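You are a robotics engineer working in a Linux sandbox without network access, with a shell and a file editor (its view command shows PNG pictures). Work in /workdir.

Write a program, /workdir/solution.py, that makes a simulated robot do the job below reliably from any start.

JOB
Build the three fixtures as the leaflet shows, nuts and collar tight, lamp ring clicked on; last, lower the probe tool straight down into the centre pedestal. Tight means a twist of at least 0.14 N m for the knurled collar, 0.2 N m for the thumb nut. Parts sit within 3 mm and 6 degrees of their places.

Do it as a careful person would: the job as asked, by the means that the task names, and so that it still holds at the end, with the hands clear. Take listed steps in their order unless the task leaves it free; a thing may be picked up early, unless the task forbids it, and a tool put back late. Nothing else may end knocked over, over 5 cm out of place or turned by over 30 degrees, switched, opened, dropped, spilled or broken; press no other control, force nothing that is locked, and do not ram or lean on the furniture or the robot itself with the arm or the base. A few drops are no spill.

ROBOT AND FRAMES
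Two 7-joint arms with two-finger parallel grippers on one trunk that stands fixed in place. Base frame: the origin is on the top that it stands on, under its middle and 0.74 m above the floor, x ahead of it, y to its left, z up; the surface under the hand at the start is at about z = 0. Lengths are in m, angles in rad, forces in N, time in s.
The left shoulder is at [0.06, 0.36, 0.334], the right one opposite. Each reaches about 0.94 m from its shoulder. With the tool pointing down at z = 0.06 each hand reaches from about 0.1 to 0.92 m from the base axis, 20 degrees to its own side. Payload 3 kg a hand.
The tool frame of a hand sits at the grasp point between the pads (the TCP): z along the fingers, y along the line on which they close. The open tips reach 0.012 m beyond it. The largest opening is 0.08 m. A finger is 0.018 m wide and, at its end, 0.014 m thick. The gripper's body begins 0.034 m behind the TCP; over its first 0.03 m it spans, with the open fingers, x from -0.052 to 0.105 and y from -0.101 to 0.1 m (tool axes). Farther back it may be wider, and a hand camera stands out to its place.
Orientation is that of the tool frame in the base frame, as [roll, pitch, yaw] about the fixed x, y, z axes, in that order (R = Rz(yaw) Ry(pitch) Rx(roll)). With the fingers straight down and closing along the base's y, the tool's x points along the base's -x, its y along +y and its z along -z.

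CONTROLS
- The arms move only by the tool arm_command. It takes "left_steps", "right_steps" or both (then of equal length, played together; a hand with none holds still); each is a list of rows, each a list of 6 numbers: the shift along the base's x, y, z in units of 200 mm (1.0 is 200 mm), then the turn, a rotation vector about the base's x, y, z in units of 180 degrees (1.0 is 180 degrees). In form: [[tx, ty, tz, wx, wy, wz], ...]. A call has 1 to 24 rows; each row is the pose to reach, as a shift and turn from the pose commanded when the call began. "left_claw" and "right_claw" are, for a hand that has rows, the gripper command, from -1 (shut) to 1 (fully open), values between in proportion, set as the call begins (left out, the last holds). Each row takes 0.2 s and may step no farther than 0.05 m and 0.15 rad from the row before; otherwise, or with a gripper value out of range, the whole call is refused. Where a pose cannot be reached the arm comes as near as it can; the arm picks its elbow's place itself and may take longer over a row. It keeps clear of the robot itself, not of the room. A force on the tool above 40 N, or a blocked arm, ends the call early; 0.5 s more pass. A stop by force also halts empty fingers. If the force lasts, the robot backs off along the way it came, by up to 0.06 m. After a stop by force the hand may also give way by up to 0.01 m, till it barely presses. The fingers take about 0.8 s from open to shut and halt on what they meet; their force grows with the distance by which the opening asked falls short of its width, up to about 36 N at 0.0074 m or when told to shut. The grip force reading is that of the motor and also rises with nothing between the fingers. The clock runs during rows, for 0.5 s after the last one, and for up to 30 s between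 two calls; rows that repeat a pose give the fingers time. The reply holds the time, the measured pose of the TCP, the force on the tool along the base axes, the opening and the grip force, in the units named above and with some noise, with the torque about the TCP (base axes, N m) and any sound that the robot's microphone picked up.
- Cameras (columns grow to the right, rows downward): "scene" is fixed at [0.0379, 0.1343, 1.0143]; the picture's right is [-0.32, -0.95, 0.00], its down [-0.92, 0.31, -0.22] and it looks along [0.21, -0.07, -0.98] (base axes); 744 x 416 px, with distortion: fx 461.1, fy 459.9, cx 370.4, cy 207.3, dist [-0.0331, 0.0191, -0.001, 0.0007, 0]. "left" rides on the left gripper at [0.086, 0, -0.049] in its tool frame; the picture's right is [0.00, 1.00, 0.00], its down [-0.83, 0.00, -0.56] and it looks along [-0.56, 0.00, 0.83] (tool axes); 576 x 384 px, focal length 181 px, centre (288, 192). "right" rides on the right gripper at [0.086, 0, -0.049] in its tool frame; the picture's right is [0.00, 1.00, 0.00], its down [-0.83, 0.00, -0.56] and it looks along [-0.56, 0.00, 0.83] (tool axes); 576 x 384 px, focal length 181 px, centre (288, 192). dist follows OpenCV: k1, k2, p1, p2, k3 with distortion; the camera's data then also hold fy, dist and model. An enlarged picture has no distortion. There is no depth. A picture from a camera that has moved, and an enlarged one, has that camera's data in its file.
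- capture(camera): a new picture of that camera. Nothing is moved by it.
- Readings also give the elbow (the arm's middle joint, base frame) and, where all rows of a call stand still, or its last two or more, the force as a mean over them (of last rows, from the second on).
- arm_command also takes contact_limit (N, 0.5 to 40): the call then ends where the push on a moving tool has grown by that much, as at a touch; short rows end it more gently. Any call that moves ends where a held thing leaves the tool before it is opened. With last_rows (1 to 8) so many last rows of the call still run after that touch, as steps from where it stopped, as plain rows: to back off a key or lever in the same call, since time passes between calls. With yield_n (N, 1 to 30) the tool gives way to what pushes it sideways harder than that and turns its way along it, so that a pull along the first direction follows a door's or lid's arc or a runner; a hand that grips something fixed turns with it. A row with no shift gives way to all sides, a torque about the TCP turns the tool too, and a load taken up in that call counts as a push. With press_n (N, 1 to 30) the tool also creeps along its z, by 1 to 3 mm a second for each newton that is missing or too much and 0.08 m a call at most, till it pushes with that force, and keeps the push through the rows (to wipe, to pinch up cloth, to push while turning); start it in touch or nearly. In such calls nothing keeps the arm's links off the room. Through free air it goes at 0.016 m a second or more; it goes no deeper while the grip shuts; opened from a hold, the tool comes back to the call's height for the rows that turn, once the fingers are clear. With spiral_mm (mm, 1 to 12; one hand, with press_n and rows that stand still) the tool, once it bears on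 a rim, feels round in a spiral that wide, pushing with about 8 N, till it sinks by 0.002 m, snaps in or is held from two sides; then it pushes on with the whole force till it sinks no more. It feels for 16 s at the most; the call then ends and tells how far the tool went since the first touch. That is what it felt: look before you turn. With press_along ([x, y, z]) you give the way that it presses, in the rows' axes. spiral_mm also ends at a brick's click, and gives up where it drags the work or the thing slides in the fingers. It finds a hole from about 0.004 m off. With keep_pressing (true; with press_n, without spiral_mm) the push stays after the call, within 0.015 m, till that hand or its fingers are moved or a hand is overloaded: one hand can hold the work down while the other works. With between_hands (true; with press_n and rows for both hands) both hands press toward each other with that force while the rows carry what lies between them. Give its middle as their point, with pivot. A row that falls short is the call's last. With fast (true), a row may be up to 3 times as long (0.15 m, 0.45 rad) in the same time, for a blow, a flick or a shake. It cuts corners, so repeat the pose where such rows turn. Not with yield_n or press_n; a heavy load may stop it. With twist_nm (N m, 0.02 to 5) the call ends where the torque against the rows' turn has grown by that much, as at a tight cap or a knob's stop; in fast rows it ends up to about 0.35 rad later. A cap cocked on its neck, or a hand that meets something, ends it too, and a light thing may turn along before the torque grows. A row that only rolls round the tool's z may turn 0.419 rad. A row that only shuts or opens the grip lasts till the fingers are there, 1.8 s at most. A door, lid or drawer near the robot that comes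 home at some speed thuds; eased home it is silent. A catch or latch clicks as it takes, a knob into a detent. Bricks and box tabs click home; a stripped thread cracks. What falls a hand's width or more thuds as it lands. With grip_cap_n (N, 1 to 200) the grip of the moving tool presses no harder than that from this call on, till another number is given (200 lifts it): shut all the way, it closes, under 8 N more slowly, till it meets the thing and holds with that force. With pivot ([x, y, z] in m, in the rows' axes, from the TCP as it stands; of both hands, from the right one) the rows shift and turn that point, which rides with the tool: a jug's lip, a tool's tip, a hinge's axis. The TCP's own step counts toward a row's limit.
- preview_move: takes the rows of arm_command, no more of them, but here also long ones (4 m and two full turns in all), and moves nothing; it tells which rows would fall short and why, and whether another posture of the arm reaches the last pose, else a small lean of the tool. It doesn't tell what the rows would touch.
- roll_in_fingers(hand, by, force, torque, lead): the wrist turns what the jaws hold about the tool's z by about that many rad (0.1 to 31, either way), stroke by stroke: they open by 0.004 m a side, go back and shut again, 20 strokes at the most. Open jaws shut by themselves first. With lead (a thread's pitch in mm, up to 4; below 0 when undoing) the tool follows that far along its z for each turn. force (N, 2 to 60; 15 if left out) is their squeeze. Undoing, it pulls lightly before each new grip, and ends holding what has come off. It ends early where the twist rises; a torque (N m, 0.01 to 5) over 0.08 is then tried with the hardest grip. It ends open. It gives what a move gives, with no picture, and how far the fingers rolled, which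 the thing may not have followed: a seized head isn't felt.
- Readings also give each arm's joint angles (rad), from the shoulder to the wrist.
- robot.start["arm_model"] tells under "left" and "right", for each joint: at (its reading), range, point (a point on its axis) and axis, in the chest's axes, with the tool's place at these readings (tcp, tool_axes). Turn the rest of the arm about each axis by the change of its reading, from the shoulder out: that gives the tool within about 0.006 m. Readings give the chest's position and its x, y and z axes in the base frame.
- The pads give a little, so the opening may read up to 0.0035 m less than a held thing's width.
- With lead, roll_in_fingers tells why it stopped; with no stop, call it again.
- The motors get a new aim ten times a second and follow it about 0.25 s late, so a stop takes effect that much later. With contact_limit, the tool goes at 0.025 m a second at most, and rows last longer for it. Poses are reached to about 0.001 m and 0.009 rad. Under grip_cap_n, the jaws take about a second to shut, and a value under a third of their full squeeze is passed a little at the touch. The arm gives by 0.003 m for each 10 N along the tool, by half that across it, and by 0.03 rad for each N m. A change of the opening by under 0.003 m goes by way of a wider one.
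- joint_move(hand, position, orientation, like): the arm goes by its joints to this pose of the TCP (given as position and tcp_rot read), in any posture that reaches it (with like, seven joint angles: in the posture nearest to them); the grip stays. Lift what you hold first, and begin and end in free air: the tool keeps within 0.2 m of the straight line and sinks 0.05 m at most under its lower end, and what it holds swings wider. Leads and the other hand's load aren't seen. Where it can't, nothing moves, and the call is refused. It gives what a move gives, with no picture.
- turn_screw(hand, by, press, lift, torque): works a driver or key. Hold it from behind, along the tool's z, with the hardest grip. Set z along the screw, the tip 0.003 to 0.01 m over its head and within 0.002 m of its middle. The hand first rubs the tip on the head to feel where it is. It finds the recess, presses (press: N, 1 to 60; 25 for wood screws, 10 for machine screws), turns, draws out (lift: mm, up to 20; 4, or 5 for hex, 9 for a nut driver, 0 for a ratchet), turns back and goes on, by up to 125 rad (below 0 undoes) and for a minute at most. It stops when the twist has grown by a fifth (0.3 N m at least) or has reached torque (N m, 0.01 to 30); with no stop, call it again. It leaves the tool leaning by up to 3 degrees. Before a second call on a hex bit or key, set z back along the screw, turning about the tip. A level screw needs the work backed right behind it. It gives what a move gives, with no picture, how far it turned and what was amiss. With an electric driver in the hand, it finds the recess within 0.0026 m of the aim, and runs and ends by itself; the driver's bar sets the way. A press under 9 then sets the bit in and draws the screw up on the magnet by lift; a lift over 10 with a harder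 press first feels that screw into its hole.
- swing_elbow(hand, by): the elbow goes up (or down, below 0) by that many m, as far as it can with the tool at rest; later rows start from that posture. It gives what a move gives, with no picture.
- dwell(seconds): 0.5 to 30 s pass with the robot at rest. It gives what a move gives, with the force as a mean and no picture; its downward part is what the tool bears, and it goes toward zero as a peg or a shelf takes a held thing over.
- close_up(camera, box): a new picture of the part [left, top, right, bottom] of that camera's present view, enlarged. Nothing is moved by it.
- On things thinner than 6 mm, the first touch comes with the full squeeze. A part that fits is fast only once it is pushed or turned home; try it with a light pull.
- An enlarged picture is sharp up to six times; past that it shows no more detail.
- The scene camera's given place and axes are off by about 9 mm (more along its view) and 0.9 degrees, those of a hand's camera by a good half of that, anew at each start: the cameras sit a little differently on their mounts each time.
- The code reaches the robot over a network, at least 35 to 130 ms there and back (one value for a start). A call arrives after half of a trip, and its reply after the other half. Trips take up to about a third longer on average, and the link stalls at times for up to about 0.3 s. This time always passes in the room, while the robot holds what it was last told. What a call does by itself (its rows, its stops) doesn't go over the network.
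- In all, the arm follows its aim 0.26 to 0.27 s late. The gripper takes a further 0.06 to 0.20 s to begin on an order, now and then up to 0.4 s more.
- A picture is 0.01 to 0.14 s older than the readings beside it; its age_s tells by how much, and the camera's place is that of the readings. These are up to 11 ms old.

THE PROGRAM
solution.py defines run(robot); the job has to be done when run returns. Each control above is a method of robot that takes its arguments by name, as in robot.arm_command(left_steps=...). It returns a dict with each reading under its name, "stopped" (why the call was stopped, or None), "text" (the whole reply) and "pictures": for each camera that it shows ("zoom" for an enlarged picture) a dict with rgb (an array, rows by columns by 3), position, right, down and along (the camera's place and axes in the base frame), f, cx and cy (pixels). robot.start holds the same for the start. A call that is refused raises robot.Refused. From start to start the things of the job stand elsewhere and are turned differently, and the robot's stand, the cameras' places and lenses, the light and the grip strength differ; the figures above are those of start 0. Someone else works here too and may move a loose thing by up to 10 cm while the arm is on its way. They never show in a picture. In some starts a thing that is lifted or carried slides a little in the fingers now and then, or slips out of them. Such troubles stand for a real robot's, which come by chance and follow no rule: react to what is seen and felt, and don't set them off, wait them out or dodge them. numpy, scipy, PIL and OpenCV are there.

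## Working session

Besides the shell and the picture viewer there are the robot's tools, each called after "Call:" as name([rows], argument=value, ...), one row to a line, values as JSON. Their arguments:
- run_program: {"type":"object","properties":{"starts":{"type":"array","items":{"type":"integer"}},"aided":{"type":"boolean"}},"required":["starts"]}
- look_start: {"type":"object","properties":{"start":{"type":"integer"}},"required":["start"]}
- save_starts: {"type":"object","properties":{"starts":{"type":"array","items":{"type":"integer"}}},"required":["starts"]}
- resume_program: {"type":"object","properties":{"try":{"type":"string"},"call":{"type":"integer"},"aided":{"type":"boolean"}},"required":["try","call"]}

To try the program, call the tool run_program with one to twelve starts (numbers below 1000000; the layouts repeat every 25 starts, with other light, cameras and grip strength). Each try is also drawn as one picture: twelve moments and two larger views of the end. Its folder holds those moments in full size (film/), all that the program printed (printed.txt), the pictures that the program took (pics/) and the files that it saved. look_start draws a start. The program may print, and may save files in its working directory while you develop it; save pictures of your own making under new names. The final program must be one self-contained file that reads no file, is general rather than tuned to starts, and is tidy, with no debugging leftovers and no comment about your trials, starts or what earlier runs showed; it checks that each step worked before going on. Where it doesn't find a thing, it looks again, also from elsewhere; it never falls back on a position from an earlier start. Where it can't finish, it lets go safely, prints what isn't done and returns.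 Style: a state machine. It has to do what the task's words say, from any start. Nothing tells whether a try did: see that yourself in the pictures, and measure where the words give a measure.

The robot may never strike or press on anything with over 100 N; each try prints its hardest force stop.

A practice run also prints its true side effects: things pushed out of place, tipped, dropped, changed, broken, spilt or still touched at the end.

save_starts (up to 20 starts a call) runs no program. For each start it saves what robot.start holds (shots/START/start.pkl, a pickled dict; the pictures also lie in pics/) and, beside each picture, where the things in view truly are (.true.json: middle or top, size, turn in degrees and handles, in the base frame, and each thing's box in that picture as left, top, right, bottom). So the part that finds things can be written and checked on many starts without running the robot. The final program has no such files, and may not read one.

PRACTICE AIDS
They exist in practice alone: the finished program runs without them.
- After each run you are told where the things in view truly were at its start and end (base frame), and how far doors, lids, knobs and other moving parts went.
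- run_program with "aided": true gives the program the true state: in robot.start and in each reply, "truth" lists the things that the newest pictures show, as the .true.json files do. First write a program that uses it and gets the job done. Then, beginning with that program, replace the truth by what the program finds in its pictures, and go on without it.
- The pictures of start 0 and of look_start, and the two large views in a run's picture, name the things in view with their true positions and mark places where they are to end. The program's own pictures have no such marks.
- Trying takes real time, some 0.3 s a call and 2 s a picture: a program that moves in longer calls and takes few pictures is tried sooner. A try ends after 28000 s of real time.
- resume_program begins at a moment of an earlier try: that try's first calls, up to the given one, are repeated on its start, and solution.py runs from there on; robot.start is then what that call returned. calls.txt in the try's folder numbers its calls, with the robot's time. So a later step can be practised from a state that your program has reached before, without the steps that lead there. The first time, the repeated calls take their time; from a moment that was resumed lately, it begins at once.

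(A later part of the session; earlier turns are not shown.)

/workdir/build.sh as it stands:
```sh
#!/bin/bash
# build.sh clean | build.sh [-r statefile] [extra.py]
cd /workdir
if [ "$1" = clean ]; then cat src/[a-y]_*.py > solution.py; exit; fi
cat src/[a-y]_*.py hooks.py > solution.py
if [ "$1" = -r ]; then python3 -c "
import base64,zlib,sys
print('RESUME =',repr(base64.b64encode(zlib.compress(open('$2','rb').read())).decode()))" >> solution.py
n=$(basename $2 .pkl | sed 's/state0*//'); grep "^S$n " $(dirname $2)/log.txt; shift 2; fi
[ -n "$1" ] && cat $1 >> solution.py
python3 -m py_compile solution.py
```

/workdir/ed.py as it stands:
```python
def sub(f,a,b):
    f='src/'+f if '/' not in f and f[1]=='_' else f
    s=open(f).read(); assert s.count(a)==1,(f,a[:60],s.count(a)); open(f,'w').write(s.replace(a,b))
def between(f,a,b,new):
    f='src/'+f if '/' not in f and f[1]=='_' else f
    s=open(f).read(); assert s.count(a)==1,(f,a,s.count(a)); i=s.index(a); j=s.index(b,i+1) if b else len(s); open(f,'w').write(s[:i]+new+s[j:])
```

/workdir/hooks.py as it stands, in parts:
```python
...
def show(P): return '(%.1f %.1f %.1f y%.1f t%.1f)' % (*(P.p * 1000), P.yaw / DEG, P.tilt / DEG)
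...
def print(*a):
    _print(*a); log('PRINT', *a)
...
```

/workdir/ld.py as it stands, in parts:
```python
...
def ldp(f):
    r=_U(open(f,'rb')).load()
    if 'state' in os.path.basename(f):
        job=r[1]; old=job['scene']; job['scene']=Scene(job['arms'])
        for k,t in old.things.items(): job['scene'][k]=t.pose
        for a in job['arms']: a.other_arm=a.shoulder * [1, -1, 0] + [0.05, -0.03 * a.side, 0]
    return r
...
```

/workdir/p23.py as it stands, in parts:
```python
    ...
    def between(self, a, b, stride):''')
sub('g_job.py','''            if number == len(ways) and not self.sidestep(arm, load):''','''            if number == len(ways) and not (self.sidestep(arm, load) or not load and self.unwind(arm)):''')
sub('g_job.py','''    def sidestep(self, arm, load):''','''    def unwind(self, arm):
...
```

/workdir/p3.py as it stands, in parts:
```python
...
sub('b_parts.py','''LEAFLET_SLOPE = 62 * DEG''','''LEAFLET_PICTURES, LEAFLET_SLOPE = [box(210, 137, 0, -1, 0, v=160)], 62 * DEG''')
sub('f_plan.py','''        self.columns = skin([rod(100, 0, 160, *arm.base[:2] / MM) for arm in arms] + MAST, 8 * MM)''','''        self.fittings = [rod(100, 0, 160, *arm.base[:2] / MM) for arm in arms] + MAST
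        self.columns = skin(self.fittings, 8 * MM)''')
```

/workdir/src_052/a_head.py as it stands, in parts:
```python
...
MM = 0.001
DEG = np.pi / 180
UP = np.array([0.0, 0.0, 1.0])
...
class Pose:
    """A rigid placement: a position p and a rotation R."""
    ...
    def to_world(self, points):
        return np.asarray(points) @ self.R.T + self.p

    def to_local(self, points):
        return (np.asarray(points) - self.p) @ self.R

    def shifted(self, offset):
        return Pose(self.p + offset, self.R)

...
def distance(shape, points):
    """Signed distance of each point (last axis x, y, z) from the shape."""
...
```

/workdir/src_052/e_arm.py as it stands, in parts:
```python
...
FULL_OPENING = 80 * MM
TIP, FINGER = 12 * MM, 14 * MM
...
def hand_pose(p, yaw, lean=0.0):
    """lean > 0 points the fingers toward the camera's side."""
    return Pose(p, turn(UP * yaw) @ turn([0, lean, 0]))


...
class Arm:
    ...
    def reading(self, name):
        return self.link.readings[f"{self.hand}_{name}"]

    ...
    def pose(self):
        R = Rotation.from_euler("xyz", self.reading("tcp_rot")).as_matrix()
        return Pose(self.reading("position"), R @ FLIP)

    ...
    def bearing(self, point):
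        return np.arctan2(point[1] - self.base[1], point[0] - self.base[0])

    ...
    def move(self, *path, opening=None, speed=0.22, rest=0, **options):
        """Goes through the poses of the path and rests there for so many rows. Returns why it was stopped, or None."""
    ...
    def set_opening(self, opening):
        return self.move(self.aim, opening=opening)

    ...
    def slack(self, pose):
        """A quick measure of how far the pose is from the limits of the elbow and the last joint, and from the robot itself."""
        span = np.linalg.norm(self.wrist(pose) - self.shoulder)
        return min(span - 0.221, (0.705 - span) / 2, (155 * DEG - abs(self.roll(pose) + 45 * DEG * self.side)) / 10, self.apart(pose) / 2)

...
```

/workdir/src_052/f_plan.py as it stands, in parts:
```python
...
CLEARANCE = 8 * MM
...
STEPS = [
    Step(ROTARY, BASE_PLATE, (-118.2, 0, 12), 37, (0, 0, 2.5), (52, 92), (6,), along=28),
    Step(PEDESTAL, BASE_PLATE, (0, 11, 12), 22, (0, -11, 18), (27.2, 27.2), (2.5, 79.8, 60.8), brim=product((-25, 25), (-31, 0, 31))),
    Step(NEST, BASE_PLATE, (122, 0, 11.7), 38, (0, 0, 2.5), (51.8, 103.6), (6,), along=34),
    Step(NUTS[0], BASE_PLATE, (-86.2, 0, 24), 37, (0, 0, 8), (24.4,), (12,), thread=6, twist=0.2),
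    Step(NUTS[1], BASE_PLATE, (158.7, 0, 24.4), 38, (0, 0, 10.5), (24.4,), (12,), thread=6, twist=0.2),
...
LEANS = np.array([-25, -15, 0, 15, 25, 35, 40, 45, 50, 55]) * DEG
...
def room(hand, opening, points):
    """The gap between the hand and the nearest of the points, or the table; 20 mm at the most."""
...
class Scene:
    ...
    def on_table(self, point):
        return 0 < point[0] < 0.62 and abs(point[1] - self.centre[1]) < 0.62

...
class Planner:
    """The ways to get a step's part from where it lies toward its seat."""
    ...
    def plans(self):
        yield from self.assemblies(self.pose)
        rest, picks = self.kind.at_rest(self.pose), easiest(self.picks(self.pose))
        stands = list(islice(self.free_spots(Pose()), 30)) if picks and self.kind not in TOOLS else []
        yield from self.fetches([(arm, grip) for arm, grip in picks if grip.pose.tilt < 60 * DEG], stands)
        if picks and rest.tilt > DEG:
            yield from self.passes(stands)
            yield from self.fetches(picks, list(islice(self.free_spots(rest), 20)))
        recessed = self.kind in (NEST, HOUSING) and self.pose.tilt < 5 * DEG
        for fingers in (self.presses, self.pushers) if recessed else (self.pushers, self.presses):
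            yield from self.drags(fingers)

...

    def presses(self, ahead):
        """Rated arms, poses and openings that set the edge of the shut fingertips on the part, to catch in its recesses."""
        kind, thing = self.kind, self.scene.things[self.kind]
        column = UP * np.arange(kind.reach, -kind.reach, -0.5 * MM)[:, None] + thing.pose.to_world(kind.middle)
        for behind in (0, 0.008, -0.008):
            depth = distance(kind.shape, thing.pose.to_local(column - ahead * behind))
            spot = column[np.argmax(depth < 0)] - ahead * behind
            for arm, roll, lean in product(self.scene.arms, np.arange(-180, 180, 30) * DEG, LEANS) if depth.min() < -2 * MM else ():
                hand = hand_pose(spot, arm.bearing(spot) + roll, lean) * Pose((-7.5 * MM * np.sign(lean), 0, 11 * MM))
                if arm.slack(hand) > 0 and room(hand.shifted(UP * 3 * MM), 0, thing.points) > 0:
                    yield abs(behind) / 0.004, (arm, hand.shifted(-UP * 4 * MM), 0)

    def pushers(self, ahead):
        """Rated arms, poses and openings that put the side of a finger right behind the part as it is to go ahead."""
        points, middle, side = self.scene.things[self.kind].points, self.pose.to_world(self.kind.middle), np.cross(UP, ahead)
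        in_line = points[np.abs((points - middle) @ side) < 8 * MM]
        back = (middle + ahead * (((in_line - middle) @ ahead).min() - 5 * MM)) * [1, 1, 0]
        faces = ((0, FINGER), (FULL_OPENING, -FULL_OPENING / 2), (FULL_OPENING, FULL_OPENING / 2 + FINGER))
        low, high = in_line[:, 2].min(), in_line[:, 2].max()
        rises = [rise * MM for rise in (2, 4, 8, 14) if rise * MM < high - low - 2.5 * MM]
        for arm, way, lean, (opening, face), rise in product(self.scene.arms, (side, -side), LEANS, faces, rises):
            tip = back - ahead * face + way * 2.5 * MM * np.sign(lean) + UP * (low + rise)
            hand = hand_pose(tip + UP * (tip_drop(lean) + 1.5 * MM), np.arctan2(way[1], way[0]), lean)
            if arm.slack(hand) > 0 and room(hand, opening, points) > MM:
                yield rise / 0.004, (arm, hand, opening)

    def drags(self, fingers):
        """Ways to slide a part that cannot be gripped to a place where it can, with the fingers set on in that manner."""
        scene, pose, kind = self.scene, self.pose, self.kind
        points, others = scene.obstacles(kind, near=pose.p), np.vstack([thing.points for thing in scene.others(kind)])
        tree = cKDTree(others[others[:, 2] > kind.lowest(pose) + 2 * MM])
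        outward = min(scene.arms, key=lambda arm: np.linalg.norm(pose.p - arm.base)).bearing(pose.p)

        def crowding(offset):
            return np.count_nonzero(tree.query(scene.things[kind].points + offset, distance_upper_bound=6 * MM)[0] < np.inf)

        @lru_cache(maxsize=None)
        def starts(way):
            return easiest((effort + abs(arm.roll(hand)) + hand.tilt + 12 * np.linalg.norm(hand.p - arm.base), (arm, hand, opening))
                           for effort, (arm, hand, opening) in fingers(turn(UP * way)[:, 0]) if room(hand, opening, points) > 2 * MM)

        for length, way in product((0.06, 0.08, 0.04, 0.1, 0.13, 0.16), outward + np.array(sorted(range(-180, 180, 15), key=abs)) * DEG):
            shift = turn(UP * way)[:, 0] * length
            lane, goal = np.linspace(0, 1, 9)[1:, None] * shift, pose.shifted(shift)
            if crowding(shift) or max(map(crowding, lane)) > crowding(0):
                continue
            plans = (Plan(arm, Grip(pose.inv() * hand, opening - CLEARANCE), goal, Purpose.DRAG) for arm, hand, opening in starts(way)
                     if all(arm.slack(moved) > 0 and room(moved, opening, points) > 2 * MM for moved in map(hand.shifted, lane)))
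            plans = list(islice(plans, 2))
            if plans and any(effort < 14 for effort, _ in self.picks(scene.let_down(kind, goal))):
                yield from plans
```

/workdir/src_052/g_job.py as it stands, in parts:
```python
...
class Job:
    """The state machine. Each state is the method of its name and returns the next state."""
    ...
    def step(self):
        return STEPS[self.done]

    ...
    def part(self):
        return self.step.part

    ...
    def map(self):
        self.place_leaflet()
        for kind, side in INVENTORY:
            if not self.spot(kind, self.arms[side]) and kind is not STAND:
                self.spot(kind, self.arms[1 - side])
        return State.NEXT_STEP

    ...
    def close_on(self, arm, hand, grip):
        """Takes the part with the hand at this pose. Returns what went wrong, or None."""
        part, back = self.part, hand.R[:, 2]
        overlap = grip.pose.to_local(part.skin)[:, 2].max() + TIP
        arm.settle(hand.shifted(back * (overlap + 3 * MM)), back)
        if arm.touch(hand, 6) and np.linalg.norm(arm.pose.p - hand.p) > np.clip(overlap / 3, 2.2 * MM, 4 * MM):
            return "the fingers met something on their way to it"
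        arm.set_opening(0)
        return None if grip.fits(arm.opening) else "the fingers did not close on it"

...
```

View /workdir/runs/052_start69/film.png

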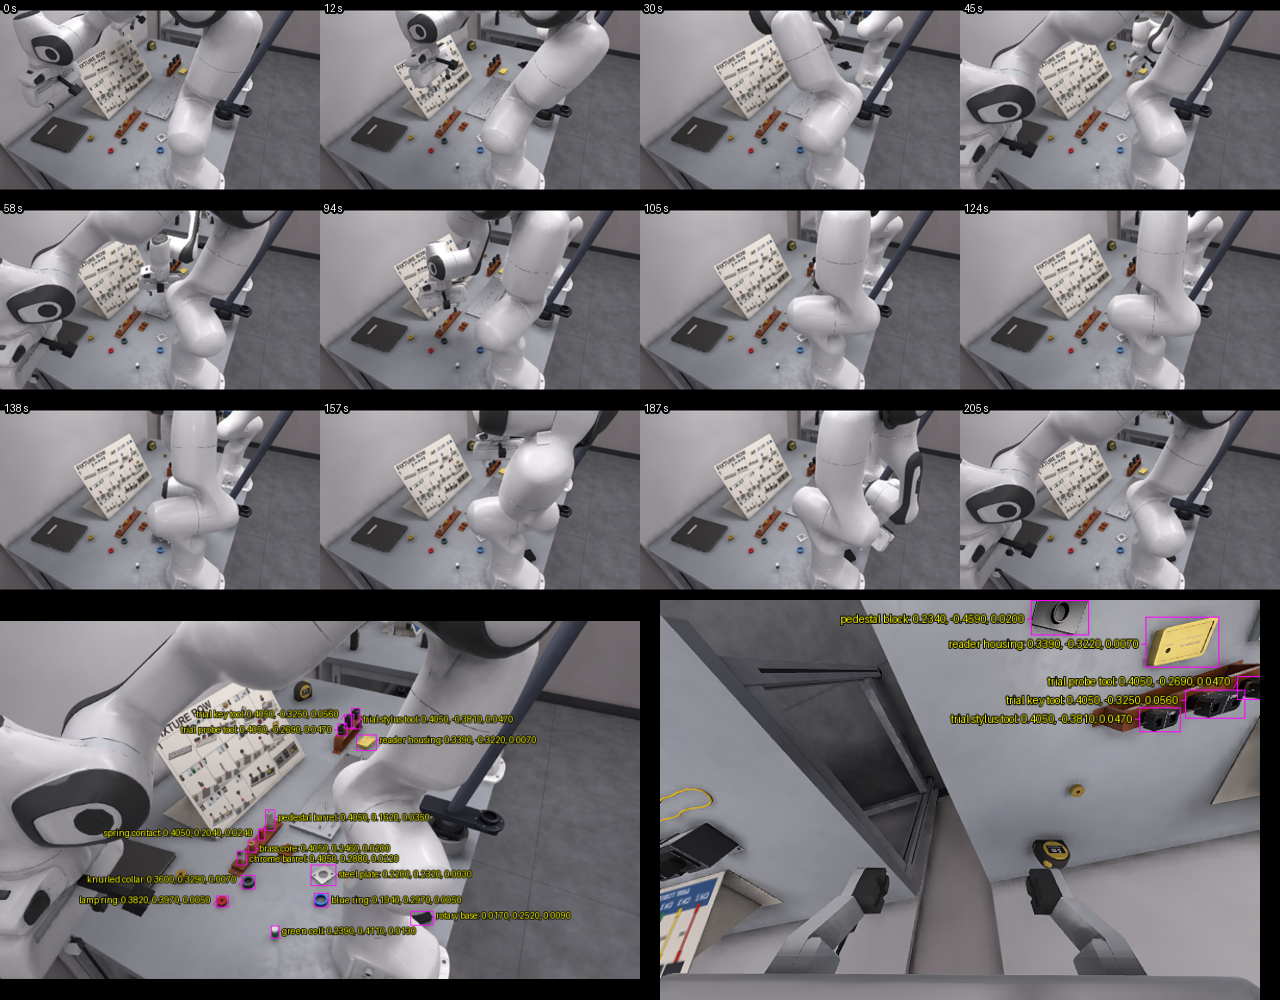

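```bash
cd /workdir; n=$(grep -n "^S11 " runs/052_start69/log.txt | cut -d: -f1); sed -n "$n,$((n+7))p" runs/052_start69/log.txt | cut -c1-230; grep "preview left" runs/052_start69/log.txt | sed -E 's/row [0-9, ]+\(/(/' | cut -c1-170 | awk 'NR%3==0'; n=$(grep -n "^S18 " runs/052_start69/log.txt | cut -d: -f1); sed -n "$n,$((n+6))p" runs/052_start69/log.txt | cut -c1-330; echo; n=$(grep -n "^S129 " runs/052_start22/log.txt | cut -d: -f1); sed -n "$n,$((n+75))p" runs/052_start22/log.txt | grep -v "preview\|joint_move" | cut -c1-170 | head -52; grep REFUSED runs/052_start20/log.txt
```

```text
S11 #61 APPROACH rotary base real 197 left grip (0.6 6.2 18.2 y18.3 t45.0) w72 goal (138.9 229.9 -0.2 y-120.2 t0.0) DRAG
   #62 t110 l0 joint_move  -> (98.3 203.0 50.2 y-101.8 t45.1) o47.9 F[-0.1, 0.0, 0.1] T[-0.01, -0.04, -0.01] q[1.3,0.1,0.2,2.9,-0.3,0.9,0.0] 
   #63 preview left hand would fall short: row 4 (row 4: the arm would meet the robot's body; short by 0.009 m and 0.0 rad; another posture of the arm reaches the la
   #64 preview ok
   #65 t111 l1   -> (98.5 203.0 50.2 y-101.6 t45.1) o47.9 F[-0.3, 0.0, -0.7] T[0.0, 0.03, 0.02] q[1.3,0.1,0.2,2.9,-0.3,0.9,0.0] 
   #66 preview left hand would fall short: row 4 (row 4: the arm would meet the robot's body; short by 0.009 m and 0.0 rad; another posture of the arm reaches the la
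   #67 preview ok
   #68 t112 l1   -> (98.5 203.0 50.2 y-101.6 t45.1) o47.9 F[0.0, 0.5, 0.1] T[0.01, 0.03, 0.02] q[1.3,0.1,0.2,2.9,-0.3,0.9,0.0] 
   #69 preview left hand would fall short: (row 4: the arm would meet the robot's body; short by 0.009 m and 0.0 rad; another posture of the arm reaches the la
   #79 preview left hand would fall short: (row 4: the arm would meet the robot's body; short by 0.009 m and 0.0 rad; another posture of the arm reaches the la
   #87 preview left hand would fall short: (row 8: the arm would meet the robot's body; short by 0.024 m and 0.0 rad; no clear posture reaches the last pose fr
   #97 preview left hand would fall short: (row 8: the arm would meet the robot's body; short by 0.024 m and 0.0 rad; no clear posture reaches the last pose fr
   #105 preview left hand would fall short: (row 8: the arm would meet the robot's body; short by 0.003 m and 0.0 rad; no clear posture reaches the last pose fr
S18 #109 DRAG rotary base real 248 
   #110 t138 l5   -> (165.1 247.6 24.9 y-71.8 t50.0) o0.1 F[-1.0, 0.0, -0.8] T[0.04, 0.02, 0.01] q[0.9,0.3,0.0,2.8,-0.3,0.9,0.0] 
  *#111 t140 l5  {'contact_limit': 3} -> (162.0 256.2 17.7 y-71.9 t50.0) o0.1 F[-0.4, -0.2, -0.8] T[-0.01, -0.02, 0.01] q[0.9,0.3,0.0,2.9,-0.3,0.8,0.0] 
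  *#112 t145 l24  {'contact_limit': 14} -> (54.0 213.5 18.9 y-71.9 t50.0) o0.1 F[0.2, -0.1, 2.5] T[0.05, 0.05, 0.01] q[1.0,0.3,0.3,2.9,0.0,0.8,0.1] 
  *#113 t147 l4  {'contact_limit': 14} -> (40.0 214.5 18.0 y-71.9 t50.1) o0.1 F[1.3, -0.1, 4.3] T[0.03, 0.06, -0.02] q[1.1,0.4,0.4,2.9,0.0,0.8,0.2] 
   #114 t149 l6   -> (53.5 184.3 50.7 y-71.8 t50.0) o0.1 F[0.2, -0.2, 0.0] T[-0.01, 0.0, 0.0] q[1.0,0.2,0.4,2.8,0.1,1.0,0.1] 
S19 #114 SEARCH rotary base real 271 

S129 #416 APPROACH blue ring real 1522 left grip (0.0 0.0 15.2 y-30.0 t40.0) w30 goal (190.0 49.5 0.0 y43.4 t0.0) FETCH
   #417 t902 r7   -> (245.4 284.4 209.9 y-30.1 t20.1) o47.7 F[-0.4, -0.1, -0.7] T[-0.01, -0.02, -0.02] q[0.9,0.5,0.4,1.8,0.2,0.9,1.6] 
   #420 t909 r2   -> (360.8 -639.5 279.9 y-20.1 t0.1) o47.7 F[-0.5, 0.4, 0.2] T[0.0, 0.01, -0.01] q[-0.7,-0.3,-0.0,2.6,-0.0,0.9,-0.4] 
   #424 t915 l4  {'left_claw': -0.055} -> (238.7 288.2 49.6 y-30.0 t39.7) o38.1 F[-0.2, -0.2, 0.7] T[0.01, -0.02, 0.0] q[0.4,0.1,0.0,2.9,-0.1,0.8,-0.0] 
  FIT72 refine blue ring sup 0.94 n268 d=[-0.12 -0.01  0.04] (213.8 301.9 -0.2 y0.0 t0.0)
S130 #425 GRASP blue ring real 1536 
   #426 t916 l5   -> (224.1 296.0 31.2 y-30.0 t39.7) o38.1 F[0.1, -0.2, 0.2] T[0.0, 0.0, 0.0] q[0.4,0.2,0.0,2.9,-0.1,0.7,0.0] 
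   #427 t918 l4   -> (224.5 295.4 29.7 y-29.9 t40.4) o38.1 F[-0.5, 0.0, 1.2] T[0.0, -0.04, 0.01] q[0.4,0.2,0.0,2.9,-0.1,0.7,0.0] 
  *#428 t920 l8  {'contact_limit': 6} -> (213.8 303.3 15.1 y-29.9 t40.0) o38.1 F[-0.2, -0.5, 2.4] T[-0.01, 0.03, 0.01] q[0.4,0.3,0.0,2.9,-0.1,0.7,0.0] 
  *#429 t921 l1  {'left_claw': -1.0} -> (214.0 302.9 15.1 y-29.9 t40.1) o28.4 F[0.0, 0.8, 0.6] T[0.0, 0.04, -0.01] q[0.4,0.3,0.0,2.9,-0.1,0.7,0.0] stop row 1: the force o
S131 #429 CARRY blue ring real 1541 
   #430 t922 l3   -> (231.4 293.7 39.6 y-29.9 t40.0) o30.1 F[-0.4, 0.6, 0.1] T[-0.02, -0.01, -0.02] q[0.4,0.2,0.0,2.9,-0.1,0.8,-0.0] 
   #432 t926 l16   -> (197.7 52.5 39.2 y13.6 t40.0) o30.1 F[0.5, 0.3, 0.7] T[0.02, 0.0, -0.03] q[0.5,0.3,0.4,2.6,0.8,0.7,0.4] 
   #434 t928 l4   -> (189.7 50.3 28.1 y13.5 t40.0) o30.1 F[0.1, 0.2, -0.6] T[0.01, 0.01, 0.0] q[0.5,0.4,0.4,2.6,0.9,0.7,0.3] 
  *#435 t930 l6  {'contact_limit': 3} -> (189.9 50.4 15.7 y13.5 t40.0) o30.1 F[0.5, -0.7, 0.0] T[-0.01, -0.03, -0.01] q[0.5,0.4,0.4,2.6,0.9,0.6,0.3] 
S132 #435 RELEASE blue ring real 1548 height 0.38
   #436 t931 l1  {'left_claw': -0.055} -> (189.9 50.4 15.6 y13.5 t40.0) o38.2 F[-0.3, -0.2, -0.3] T[0.01, -0.04, 0.04] q[0.5,0.4,0.4,2.6,0.9,0.6,0.3] 
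   #437 t932 l5   -> (216.6 57.6 49.6 y13.5 t40.0) o38.2 F[-0.5, -0.5, -0.5] T[-0.01, 0.0, -0.03] q[0.5,0.3,0.4,2.6,0.8,0.7,0.4] 
S133 #437 CHECK blue ring real 1550 
  FIT73 refine blue ring sup 0.00 n268 d=[-1.5 -1.5  0. ] (188.8 48.9 0.0 y43.4 t0.0)
S134 #438 INSPECT blue ring real 1551 
   #439 t934 l3   -> (246.8 65.8 85.5 y13.5 t40.0) o38.2 F[-0.1, 0.5, 0.2] T[-0.02, -0.03, 0.03] q[0.4,0.2,0.3,2.6,0.7,0.9,0.4] 
   #441 t937 l4  {'left_claw': 0.2} -> (188.9 51.0 72.4 y-60.1 t0.1) o48.1 F[0.0, -0.1, 1.1] T[-0.01, 0.01, -0.02] q[1.0,0.1,0.1,2.9,-0.1,0.2,0.2] 
   #445 t944 l2   -> (359.7 639.3 280.1 y20.1 t0.2) o48.1 F[-0.1, 0.1, 0.3] T[0.0, 0.0, -0.04] q[-0.7,-0.4,-0.0,2.6,-0.0,0.9,-0.4] 
   #448 t950 r4  {'right_claw': 0.2} -> (190.9 50.9 72.4 y59.8 t0.3) o47.7 F[0.2, 0.0, 0.5] T[0.0, 0.0, 0.0] q[1.3,0.2,0.0,2.6,-0.0,0.3,0.2] 
  FIT74 refine blue ring sup 0.00 n706 d=[ 5.29  6.31 -0.  ] (195.5 56.7 -0.0 y43.4 t0.0)
  FIT75 slanted blue ring sup 0.00 n690 d=[11.02 -2.43  1.57] (206.6 54.3 1.6 y43.3 t28.6)
  FIT76 tumbled blue ring sup 0.20 n357 d=[25.69 18.84 37.35] (215.9 69.2 37.3 y-101.9 t138.5)
PRINT blue ring: it is not where it was
S135 #449 SEARCH blue ring real 1577 
   #452 t967 r2   -> (360.8 -639.7 280.0 y-19.9 t0.1) o47.7 F[0.2, 0.3, -0.6] T[-0.03, -0.02, 0.02] q[-0.7,-0.3,-0.0,2.6,-0.0,0.9,-0.4] 
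   #455 t974 l5  {'left_claw': 1.0} -> (212.6 -2.9 219.3 y-67.4 t25.0) o79.9 F[0.1, 0.3, -0.3] T[-0.02, -0.01, 0.02] q[1.1,-0.0,0.1,2.4,0.0,1.2,-0.0] 
  FIT77 refine blue ring sup 0.26 n530 d=[-0.1  -0.14  0.  ] (310.0 80.8 28.6 y-90.0 t0.0)
  FIT78 refine blue ring sup 0.00 n862 d=[ 2.25 -3.    0.  ] (192.5 47.4 0.0 y43.4 t0.0)
  *leads [248   5   5] t0
S136 #459 SEARCH blue ring real 1600 
S137 #459 INSPECT blue ring real 1600 
   #461 t982 l4  {'left_claw': 0.2} -> (248.0 4.7 72.5 y-30.1 t0.3) o48.3 F[-0.4, 0.2, 0.5] T[0.04, 0.01, 0.03] q[1.0,0.2,0.0,2.7,-0.0,0.3,0.6] 
   #465 t987 l2   -> (359.9 639.3 280.0 y19.8 t0.1) o48.3 F[-0.3, 0.0, 0.7] T[-0.03, 0.0, 0.0] q[-0.7,-0.4,-0.0,2.6,-0.0,0.9,-0.4] 
   #468 t994 r4  {'right_claw': 0.2} -> (248.0 4.7 72.4 y60.0 t0.2) o47.7 F[-0.1, -0.3, 0.6] T[0.01, 0.0, 0.01] q[1.0,0.2,0.0,2.7,-0.0,0.3,0.1] 
  FIT79 refine blue ring sup 0.21 n350 d=[ 7.07 -2.17 -0.  ] (254.9 3.0 -0.0 y0.0 t0.0)
  FIT80 slanted blue ring sup 0.24 n485 d=[ 8.76 -7.18  3.25] (263.6 -4.2 3.2 y0.4 t12.4)
  FIT81 tumbled blue ring sup 0.50 n643 d=[-7.94 19.98 14.52] (239.8 25.1 14.5 y85.1 t68.1)
S138 #469 SEARCH blue ring real 1629 
   #471 t1009 r5  {'right_claw': 1.0} -> (186.3 36.9 219.5 y72.3 t25.0) o79.9 F[-0.3, 0.3, 0.4] T[-0.02, 0.02, 0.0] q[1.1,0.0,0.2,2.3,-0.0,1.2,0.0] 
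  FIT82 refine blue ring sup 0.29 n268 d=[-3.22 -0.46  0.  ] (306.9 80.5 28.6 y-90.0 t0.0)
  FIT83 refine blue ring sup 0.00 n951 d=[-0.75 -2.25  0.  ] (189.5 48.2 0.0 y43.4 t0.0)
S139 #475 SEARCH blue ring real 1645 
   #477 t1016 r5  {'right_claw': 1.0} -> (140.0 48.9 219.3 y78.7 t25.0) o79.9 F[-0.4, -0.4, 0.2] T[-0.02, 0.01, 0.03] q[1.2,0.0,0.2,2.3,-0.0,1.2,0.0] 
  FIT84 refine blue ring sup 0.00 n486 d=[ 0.   -0.75  0.  ] (190.3 49.7 0.0 y43.4 t0.0)
  *leads [247 -20   5] t0
S140 #481 SEARCH blue ring real 1656 
  *REFUSED joint_move it found no way there; nothing moved
  *REFUSED joint_move it found no way there; nothing moved
```

```bash
cd /workdir; cat > p24.py <<'E'
from ed import *
sub('f_plan.py','''        for fingers in (self.presses, self.pushers) if recessed else (self.pushers, self.presses):''',
'''        for fingers in (self.presses, self.pushers) if recessed else (self.pushers, self.hooks, self.presses):''')
between('f_plan.py','    def presses(self, ahead):','    def pushers(self','''    def tips_at(self, spot, opening, aside):
        """Arms, poses and openings that take the fingertips' edge, so far to the side of the TCP, a little below this spot on the part."""
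        for arm, roll, lean in product(self.scene.arms, np.arange(-180, 180, 30) * DEG, LEANS):
            hand = hand_pose(spot, arm.bearing(spot) + roll, lean) * Pose((-7.5 * MM * np.sign(lean), aside, 11 * MM))
            if arm.slack(hand) > 0 and room(hand.shifted(UP * 3 * MM), opening, self.scene.things[self.kind].points) > 0:
                yield arm, hand.shifted(-UP * 4 * MM), opening

    def presses(self, ahead):
        """Rated arms, poses and openings that set the edge of the shut fingertips on the part, to catch in its recesses."""
        kind = self.kind
        column = UP * np.arange(kind.reach, -kind.reach, -0.5 * MM)[:, None] + self.pose.to_world(kind.middle)
        for behind in (0, 0.008, -0.008):
            depth = distance(kind.shape, self.pose.to_local(column - ahead * behind))
            for way in self.tips_at(column[np.argmax(depth < 0)] - ahead * behind, 0, 0) if depth.min() < -2 * MM else ():
                yield abs(behind) / 0.004, way

    def hooks(self, ahead):
        """Rated arms, poses and openings that dip the edge of one fingertip into a wide hole of the part."""
        holes = [np.r_[prism.centre, prism.high] for prism in self.kind.shape if prism.kind == "rim" and prism.corner > 10 * MM]
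        for spot, side in product(holes if self.pose.tilt < 20 * DEG else (), (-1, 1)):
            ways = self.tips_at(self.pose.to_world(spot) + ahead * MM, FULL_OPENING, side * (FULL_OPENING + FINGER) / 2)
            yield from ((0, way) for way in ways if way[1].tilt > 20 * DEG)

''')
sub('f_plan.py','''            if crowding(shift) or max(map(crowding, lane)) > crowding(0):''',
'''            if goal.p[0] < min(pose.p[0], 0.12) or not scene.on_table(goal.p) or crowding(shift) or max(map(crowding, lane)) > crowding(0):''')
sub('f_plan.py','plans = list(islice(plans, 2))','plans = list(islice(plans, 3))')
sub('g_job.py','''        arm.set_opening(0)
        return None if grip.fits''','''        if back @ arm.reading("wrist_force") > 1.8:
            arm.move(arm.pose.shifted(back * 1.2 * MM))
        if arm.set_opening(0):
            arm.move(arm.pose.shifted(back * 1.2 * MM))
            arm.set_opening(0)
        return None if grip.fits''')
E
python3 p24.py; cat > t16.py <<'E'
from ld import *
import time
for f in ('state010.pkl','state024.pkl'):
  st,job,n=ldp('runs/052_start69/'+f); sc=job['scene']; step=STEPS[job['done']]
  print(step.part.name,show(sc[step.part]))
  P=Planner(sc,step); t=time.time()
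  for fingers in (P.pushers,P.hooks,P.presses):
    for pl in islice(P.drags(fingers),7): print('  ',fingers.__name__,pl.arm.hand,show(P.pose*pl.grip.pose),'%.3f'%(pl.grip.width+CLEARANCE),(pl.goal.p-P.pose.p)*1000,'%.1f'%(time.time()-t))
E
python3 t16.py; grep -h -B1 "claw': -1.0" runs/05[0-2]_start*/log.txt | grep "contact_limit': 6" | sed -E 's/.* F\[([^]]*)\].*/\1/' | awk -F, '{n++; if($3>1.8)a++; if($3>1.2)b++} END{print n,a,b}'
```

```text
rotary base (99.7 238.1 -0.2 yaw -120.2 tilt 0.0)
   pushers left (104.8 234.5 18.0 yaw -101.9 tilt 45.0) 0.080 [39.14 -8.24  0.  ] 0.3
   pushers left (104.8 234.5 18.0 yaw -101.9 tilt 50.0) 0.080 [39.14 -8.24  0.  ] 0.3
   pushers left (104.8 234.5 22.0 yaw -101.9 tilt 50.0) 0.080 [39.14 -8.24  0.  ] 0.3
   hooks left (65.8 227.7 20.6 yaw -66.7 tilt 50.0) 0.080 [ 44.66 -40.07   0.  ] 0.7
   hooks left (153.9 241.7 20.9 yaw -96.7 tilt 45.0) 0.080 [ 44.66 -40.07   0.  ] 0.7
   hooks left (81.4 210.4 20.9 yaw -36.7 tilt 45.0) 0.080 [ 44.66 -40.07   0.  ] 0.7
   hooks left (81.2 210.3 20.9 yaw -36.8 tilt 45.0) 0.080 [ 43.69 -67.01   0.  ] 0.8
   hooks left (153.7 241.4 20.9 yaw -96.8 tilt 45.0) 0.080 [ 43.69 -67.01   0.  ] 0.8
   hooks left (82.1 209.6 20.6 yaw -36.8 tilt 50.0) 0.080 [ 43.69 -67.01   0.  ] 0.8
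   hooks left (65.8 227.7 20.6 yaw -66.7 tilt 50.0) 0.080 [ 59.55 -53.42   0.  ] 0.8
   presses left (100.9 234.7 20.2 yaw -71.9 tilt 50.0) 0.000 [ 44.66 -40.07   0.  ] 1.1
   presses left (102.4 235.7 20.2 yaw -41.9 tilt 50.0) 0.000 [ 44.66 -40.07   0.  ] 1.1
   presses left (106.5 230.5 20.5 yaw -70.2 tilt 45.0) 0.000 [ 44.66 -40.07   0.  ] 1.1
   presses left (100.9 234.7 20.2 yaw -71.9 tilt 50.0) 0.000 [ 43.69 -67.01   0.  ] 1.2
   presses left (102.4 235.7 20.2 yaw -41.9 tilt 50.0) 0.000 [ 43.69 -67.01   0.  ] 1.2
   presses left (104.9 229.1 20.5 yaw -71.0 tilt 45.0) 0.000 [ 43.69 -67.01   0.  ] 1.2
   presses left (100.9 234.7 20.2 yaw -71.9 tilt 50.0) 0.000 [ 59.55 -53.42   0.  ] 1.2
rotary base (17.2 252.3 0.0 yaw -133.5 tilt 0.1)
161 3 6
```

```bash
cd /workdir; cp x.py xstop.py; cat > x.py <<'E'
ONLY=(0,)
_ns=Job.next_step
def next_step(self):
    while self.done<len(STEPS) and self.done not in ONLY: self.done+=1
    return _ns(self)
Job.next_step=next_step
E
./build.sh x.py
```

```text
(no output)
```

Call:
run_program(starts=[69])

```text
start 69: the program ran to its end; ended at 136 s after 87 calls; force stops 0; side effects: none; picture: runs/053_start69/film.png
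truly, at the start (base frame, m): steel plate middle [0.22, 0.232, 0.003], turned -111.0 degrees; chrome barrel middle [0.405, 0.288, 0.022], turned -90.0 degrees; blue ring middle [0.194, 0.297, 0.005], turned -126.0 degrees; brass core middle [0.405, 0.246, 0.02], turned -90.0 degrees; trial key tool middle [0.405, -0.325, 0.056], turned -90.0 degrees; green cell middle [0.239, 0.411, 0.013], turned -85.0 degrees; spring contact middle [0.405, 0.204, 0.024], turned -90.0 degrees; pedestal barrel middle [0.405, 0.162, 0.035], turned -90.0 degrees; trial probe tool middle [0.405, -0.269, 0.047], turned -90.0 degrees; reader housing middle [0.339, -0.322, 0.007], turned -98.0 degrees; trial stylus tool middle [0.405, -0.381, 0.047], turned -90.0 degrees; knurled collar middle [0.36, 0.329, 0.007], turned -104.0 degrees; lamp ring middle [0.382, 0.397, 0.005], turned -61.0 degrees; thumb nut middle [0.505, 0.385, 0.009], turned -113.0 degrees; thumb nut middle [0.534, -0.454, 0.009], turned -99.0 degrees; leaflet middle [0.591, 0.038, 0.133], turned -93.0 degrees
truly, at the end (base frame, m): rotary base middle [0.31, 0.068, 0.021], turned -90.0 degrees; steel plate middle [0.22, 0.232, 0.003], turned -111.0 degrees; chrome barrel middle [0.405, 0.288, 0.022], turned -90.0 degrees; blue ring middle [0.194, 0.297, 0.005], turned -126.0 degrees; brass core middle [0.405, 0.246, 0.02], turned -90.0 degrees; trial key tool middle [0.405, -0.325, 0.056], turned -90.0 degrees; pedestal block middle [0.234, -0.459, 0.02], turned -119.0 degrees; green cell middle [0.239, 0.411, 0.013], turned -85.0 degrees; spring contact middle [0.405, 0.204, 0.024], turned -90.0 degrees; pedestal barrel middle [0.405, 0.162, 0.035], turned -90.0 degrees; trial probe tool middle [0.405, -0.269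, 0.047], turned -90.0 degrees; nest base middle [0.141, -0.216, 0.006], turned -113.0 degrees; reader housing middle [0.339, -0.322, 0.007], turned -98.0 degrees; trial stylus tool middle [0.405, -0.381, 0.047], turned -90.0 degrees; knurled collar middle [0.36, 0.329, 0.007], turned -104.0 degrees; lamp ring middle [0.382, 0.397, 0.005], turned -61.0 degrees
```

```bash
cd /workdir && ./build.sh clean && wc -l solution.py && python3 -m pyflakes solution.py 2>&1 | head; python3 -c "import ast;ast.parse(open('/workdir/solution.py').read());print('ok')"; grep -n -i -E "open\(|pickle|debug|start [0-9]|try [0-9]" solution.py | head; cat build.sh; ls runs | tail -5
```

```text
2295 solution.py
python3.13: No module named pyflakes
ok
#!/bin/bash
# build.sh clean | build.sh [-r statefile] [extra.py]
cd /workdir
if [ "$1" = clean ]; then cat src/[a-y]_*.py > solution.py; exit; fi
cat src/[a-y]_*.py hooks.py > solution.py
if [ "$1" = -r ]; then python3 -c "
import base64,zlib,sys
print('RESUME =',repr(base64.b64encode(zlib.compress(open('$2','rb').read())).decode()))" >> solution.py
n=$(basename $2 .pkl | sed 's/state0*//'); grep "^S$n " $(dirname $2)/log.txt; shift 2; fi
[ -n "$1" ] && cat $1 >> solution.py
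python3 -m py_compile solution.py
052_start20
052_start22
052_start23
052_start69
053_start69
```

```bash
cd /workdir && cp solution.py clean_054.py && cp -r src src_054 && ./build.sh xstop.py && cat xstop.py && wc -l hooks.py
```

```text
_SINCE=[time.time()]
def STOP(job,state):
    if state is State.NEXT_STEP: _SINCE[0]=time.time()
    return time.time()-_SINCE[0]>1000
125 hooks.py
```

Call:
run_program(starts=[24,94,32,31])

```text
start 24: the program ran to its end; ended at 1385 s after 709 calls; force stops 0; side effects: none; picture: runs/054_start24/film.png
truly, at the start (base frame, m): rotary base middle [0.196, 0.275, 0.009], turned -109.0 degrees; steel plate middle [0.313, 0.309, 0.013], turned -74.0 degrees; chrome barrel middle [0.405, 0.388, 0.022], turned -90.0 degrees; blue ring middle [0.2, 0.442, 0.005], turned -97.0 degrees; brass core middle [0.405, 0.346, 0.02], turned -90.0 degrees; trial key tool middle [0.405, -0.225, 0.056], turned -90.0 degrees; pedestal block middle [0.229, -0.323, 0.02], turned -102.0 degrees; green cell middle [0.301, 0.532, 0.013], turned -61.0 degrees; spring contact middle [0.405, 0.304, 0.024], turned -90.0 degrees; pedestal barrel middle [0.405, 0.262, 0.035], turned -90.0 degrees; trial probe tool middle [0.405, -0.169, 0.047], turned -90.0 degrees; nest base middle [0.119, -0.132, 0.006], turned -102.0 degrees; reader housing middle [0.329, -0.218, 0.007], turned -57.0 degrees; trial stylus tool middle [0.405, -0.281, 0.047], turned -90.0 degrees; knurled collar middle [0.32, 0.396, 0.007], turned -91.0 degrees; thumb nut middle [0.428, 0.508, 0.009], turned -100.0 degrees
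truly, at the end (base frame, m): rotary base middle [0.31, 0.168, 0.021], turned -90.0 degrees; steel plate middle [0.31, 0.182, 0.027], turned 90.0 degrees; chrome barrel middle [0.31, 0.182, 0.034], turned -163.0 degrees; blue ring middle [0.31, 0.182, 0.034], turned -157.0 degrees; brass core middle [0.31, 0.182, 0.045], turned -89.0 degrees; trial key tool middle [0.31, 0.182, 0.07], turned -90.0 degrees; pedestal block middle [0.321, 0.05, 0.032], turned -89.0 degrees; green cell middle [0.346, 0.05, 0.031], turned -121.0 degrees; spring contact middle [0.31, 0.05, 0.042], turned -90.0 degrees; pedestal barrel middle [0.31, 0.05, 0.063], turned -106.0 degrees; trial probe tool middle [0.309, 0.049, 0.094], turned -90.0 degrees; nest base middle [0.31, -0.072, 0.018], turned -91.0 degrees; reader housing middle [0.31, -0.056, 0.028], turned -90.0 degrees; trial stylus tool middle [0.315, -0.073, 0.057], turned -90.0 degrees; knurled collar middle [0.31, 0.05, 0.053], turned 5.0 degrees; lamp ring middle [0.31, 0.05, 0.092], turned 142.0 degrees
nest base: it is not where it was

start 94: the program ran to its end; ended at 206 s after 137 calls; force stops 0; side effects: none; picture: runs/054_start94/film.png
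truly, at the start (base frame, m): rotary base middle [0.131, 0.194, 0.009], turned -113.0 degrees; steel plate middle [0.22, 0.232, 0.003], turned -111.0 degrees; chrome barrel middle [0.405, 0.288, 0.022], turned -90.0 degrees; blue ring middle [0.194, 0.297, 0.005], turned -126.0 degrees; brass core middle [0.405, 0.246, 0.02], turned -90.0 degrees; trial key tool middle [0.405, -0.325, 0.056], turned -90.0 degrees; pedestal block middle [0.234, -0.459, 0.02], turned -119.0 degrees; green cell middle [0.239, 0.411, 0.013], turned -85.0 degrees; spring contact middle [0.405, 0.204, 0.024], turned -90.0 degrees; pedestal barrel middle [0.405, 0.162, 0.035], turned -90.0 degrees; trial probe tool middle [0.405, -0.269, 0.047], turned -90.0 degrees; nest base middle [0.141, -0.216, 0.006], turned -113.0 degrees; reader housing middle [0.339, -0.322, 0.007], turned -98.0 degrees; trial stylus tool middle [0.405, -0.381, 0.047], turned -90.0 degrees; knurled collar middle [0.36, 0.329, 0.007], turned -104.0 degrees; lamp ring middle [0.382, 0.397, 0.005], turned -61.0 degrees
truly, at the end (base frame, m): rotary base middle [0.131, 0.194, 0.009], turned -113.0 degrees; steel plate middle [0.22, 0.232, 0.003], turned -111.0 degrees; chrome barrel middle [0.405, 0.288, 0.022], turned -90.0 degrees; blue ring middle [0.194, 0.297, 0.005], turned -126.0 degrees; brass core middle [0.405, 0.246, 0.02], turned -90.0 degrees; trial key tool middle [0.405, -0.325, 0.056], turned -90.0 degrees; pedestal block middle [0.234, -0.459, 0.02], turned -119.0 degrees; green cell middle [0.239, 0.411, 0.013], turned -85.0 degrees; spring contact middle [0.405, 0.204, 0.024], turned -90.0 degrees; pedestal barrel middle [0.405, 0.162, 0.035], turned -90.0 degrees; trial probe tool middle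 [0.405, -0.269, 0.047], turned -90.0 degrees; nest base middle [0.141, -0.216, 0.006], turned -113.0 degrees; reader housing middle [0.339, -0.322, 0.007], turned -98.0 degrees; trial stylus tool middle [0.405, -0.381, 0.047], turned -90.0 degrees; knurled collar middle [0.36, 0.329, 0.007], turned -104.0 degrees; lamp ring middle [0.382, 0.397, 0.005], turned -61.0 degrees
Stopped at the rotary base: the base plate was not made out.
Not done: rotary base, pedestal block, nest base, first thumb nut, second thumb nut, chrome barrel, steel plate, brass core, blue ring, spring contact, green cell, pedestal barrel, knurled collar, lamp ring, reader housing, key tool, stylus tool, probe tool

start 32: the program ran to its end; ended at 1490 s after 784 calls; force stops 2, the hardest at 40 N; side effects: none; picture: runs/054_start32/film.png
truly, at the start (base frame, m): rotary base middle [0.267, 0.237, 0.009], turned -90.0 degrees; steel plate middle [0.347, 0.206, 0.011], turned -91.0 degrees; chrome barrel middle [0.405, 0.288, 0.022], turned -90.0 degrees; blue ring middle [0.144, 0.238, 0.005], turned -102.0 degrees; brass core middle [0.405, 0.246, 0.02], turned -90.0 degrees; trial key tool middle [0.405, -0.325, 0.056], turned -90.0 degrees; pedestal block middle [0.293, -0.416, 0.02], turned -111.0 degrees; green cell middle [0.311, 0.366, 0.013], turned -97.0 degrees; spring contact middle [0.405, 0.204, 0.024], turned -90.0 degrees; pedestal barrel middle [0.405, 0.162, 0.035], turned -90.0 degrees; trial probe tool middle [0.405, -0.269, 0.047], turned -90.0 degrees; nest base middle [0.185, -0.333, 0.006], turned -84.0 degrees; reader housing middle [0.319, -0.294, 0.007], turned -96.0 degrees; trial stylus tool middle [0.405, -0.381, 0.047], turned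 -90.0 degrees; knurled collar middle [0.322, 0.32, 0.007], turned -55.0 degrees; lamp ring middle [0.179, 0.384, 0.005], turned -117.0 degrees
truly, at the end (base frame, m): rotary base middle [0.31, 0.068, 0.021], turned -90.0 degrees; steel plate middle [0.309, 0.082, 0.027], turned -90.0 degrees; chrome barrel middle [0.31, 0.082, 0.034], turned -88.0 degrees; blue ring middle [0.31, 0.082, 0.034], turned -118.0 degrees; brass core middle [0.31, 0.082, 0.045], turned -90.0 degrees; trial key tool middle [0.309, 0.083, 0.07], turned -91.0 degrees; pedestal block middle [0.321, -0.05, 0.032], turned -89.0 degrees; green cell middle [0.346, -0.049, 0.031], turned -158.0 degrees; spring contact middle [0.31, -0.05, 0.042], turned 179.0 degrees; pedestal barrel middle [0.31, -0.05, 0.063], turned -87.0 degrees; trial probe tool middle [0.309, -0.05, 0.094], turned -90.0 degrees; nest base middle [0.31, -0.172, 0.018], turned -90.0 degrees; reader housing middle [0.31, -0.157, 0.028], turned -90.0 degrees; trial stylus tool middle [0.315, -0.173, 0.057], turned -90.0 degrees; knurled collar middle [0.31, -0.05, 0.053], turned -50.0 degrees; lamp ring middle [0.31, -0.05, 0.092], turned -75.0 degrees
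rotary base: it is not where it was
nest base: it could not be slid
nest base: it could not be slid

start 31: the program ran to its end; ended at 1676 s after 832 calls; force stops 0; side effects: none; picture: runs/054_start31/film.png
truly, at the start (base frame, m): rotary base middle [0.225, 0.217, 0.009], turned -88.0 degrees; steel plate middle [0.313, 0.254, 0.004], turned -88.0 degrees; chrome barrel middle [0.405, 0.288, 0.022], turned -90.0 degrees; blue ring middle [0.16, 0.29, 0.005], turned -98.0 degrees; brass core middle [0.405, 0.246, 0.02], turned -90.0 degrees; trial key tool middle [0.405, -0.325, 0.056], turned -90.0 degrees; pedestal block middle [0.267, -0.447, 0.02], turned -103.0 degrees; green cell middle [0.289, 0.41, 0.013], turned -95.0 degrees; spring contact middle [0.405, 0.204, 0.024], turned -90.0 degrees; pedestal barrel middle [0.405, 0.162, 0.035], turned -90.0 degrees; trial probe tool middle [0.405, -0.269, 0.047], turned -90.0 degrees; nest base middle [0.205, -0.29, 0.006], turned -70.0 degrees; reader housing middle [0.328, -0.347, 0.007], turned -74.0 degrees; trial stylus tool middle [0.405, -0.381, 0.047], turned -90.0 degrees; knurled collar middle [0.348, 0.326, 0.007], turned -96.0 degrees; lamp ring middle [0.352, 0.387, 0.005], turned -118.0 degrees
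truly, at the end (base frame, m): rotary base middle [0.31, 0.068, 0.021], turned -90.0 degrees; steel plate middle [0.31, 0.082, 0.027], turned -90.0 degrees; chrome barrel middle [0.31, 0.081, 0.034], turned -88.0 degrees; blue ring middle [0.31, 0.081, 0.034], turned -20.0 degrees; brass core middle [0.31, 0.081, 0.045], turned -91.0 degrees; trial key tool middle [0.309, 0.082, 0.07], turned -90.0 degrees; pedestal block middle [0.321, -0.05, 0.032], turned -90.0 degrees; green cell middle [0.346, -0.049, 0.031], turned 130.0 degrees; spring contact middle [0.31, -0.05, 0.042], turned -83.0 degrees; pedestal barrel middle [0.31, -0.049, 0.063], turned -89.0 degrees; trial probe tool middle [0.31, -0.048, 0.094], turned -90.0 degrees; nest base middle [0.31, -0.172, 0.018], turned -91.0 degrees; reader housing middle [0.311, -0.156, 0.028], turned -90.0 degrees; trial stylus tool middle [0.314, -0.172, 0.057], turned -90.0 degrees; knurled collar middle [0.31, -0.05, 0.053], turned -81.0 degrees; lamp ring middle [0.31, -0.049, 0.092], turned -58.0 degrees
nest base: it could not be slid
brass core: it slipped out of the fingers
brass core: the way was blocked
green cell: it is not where it was
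```

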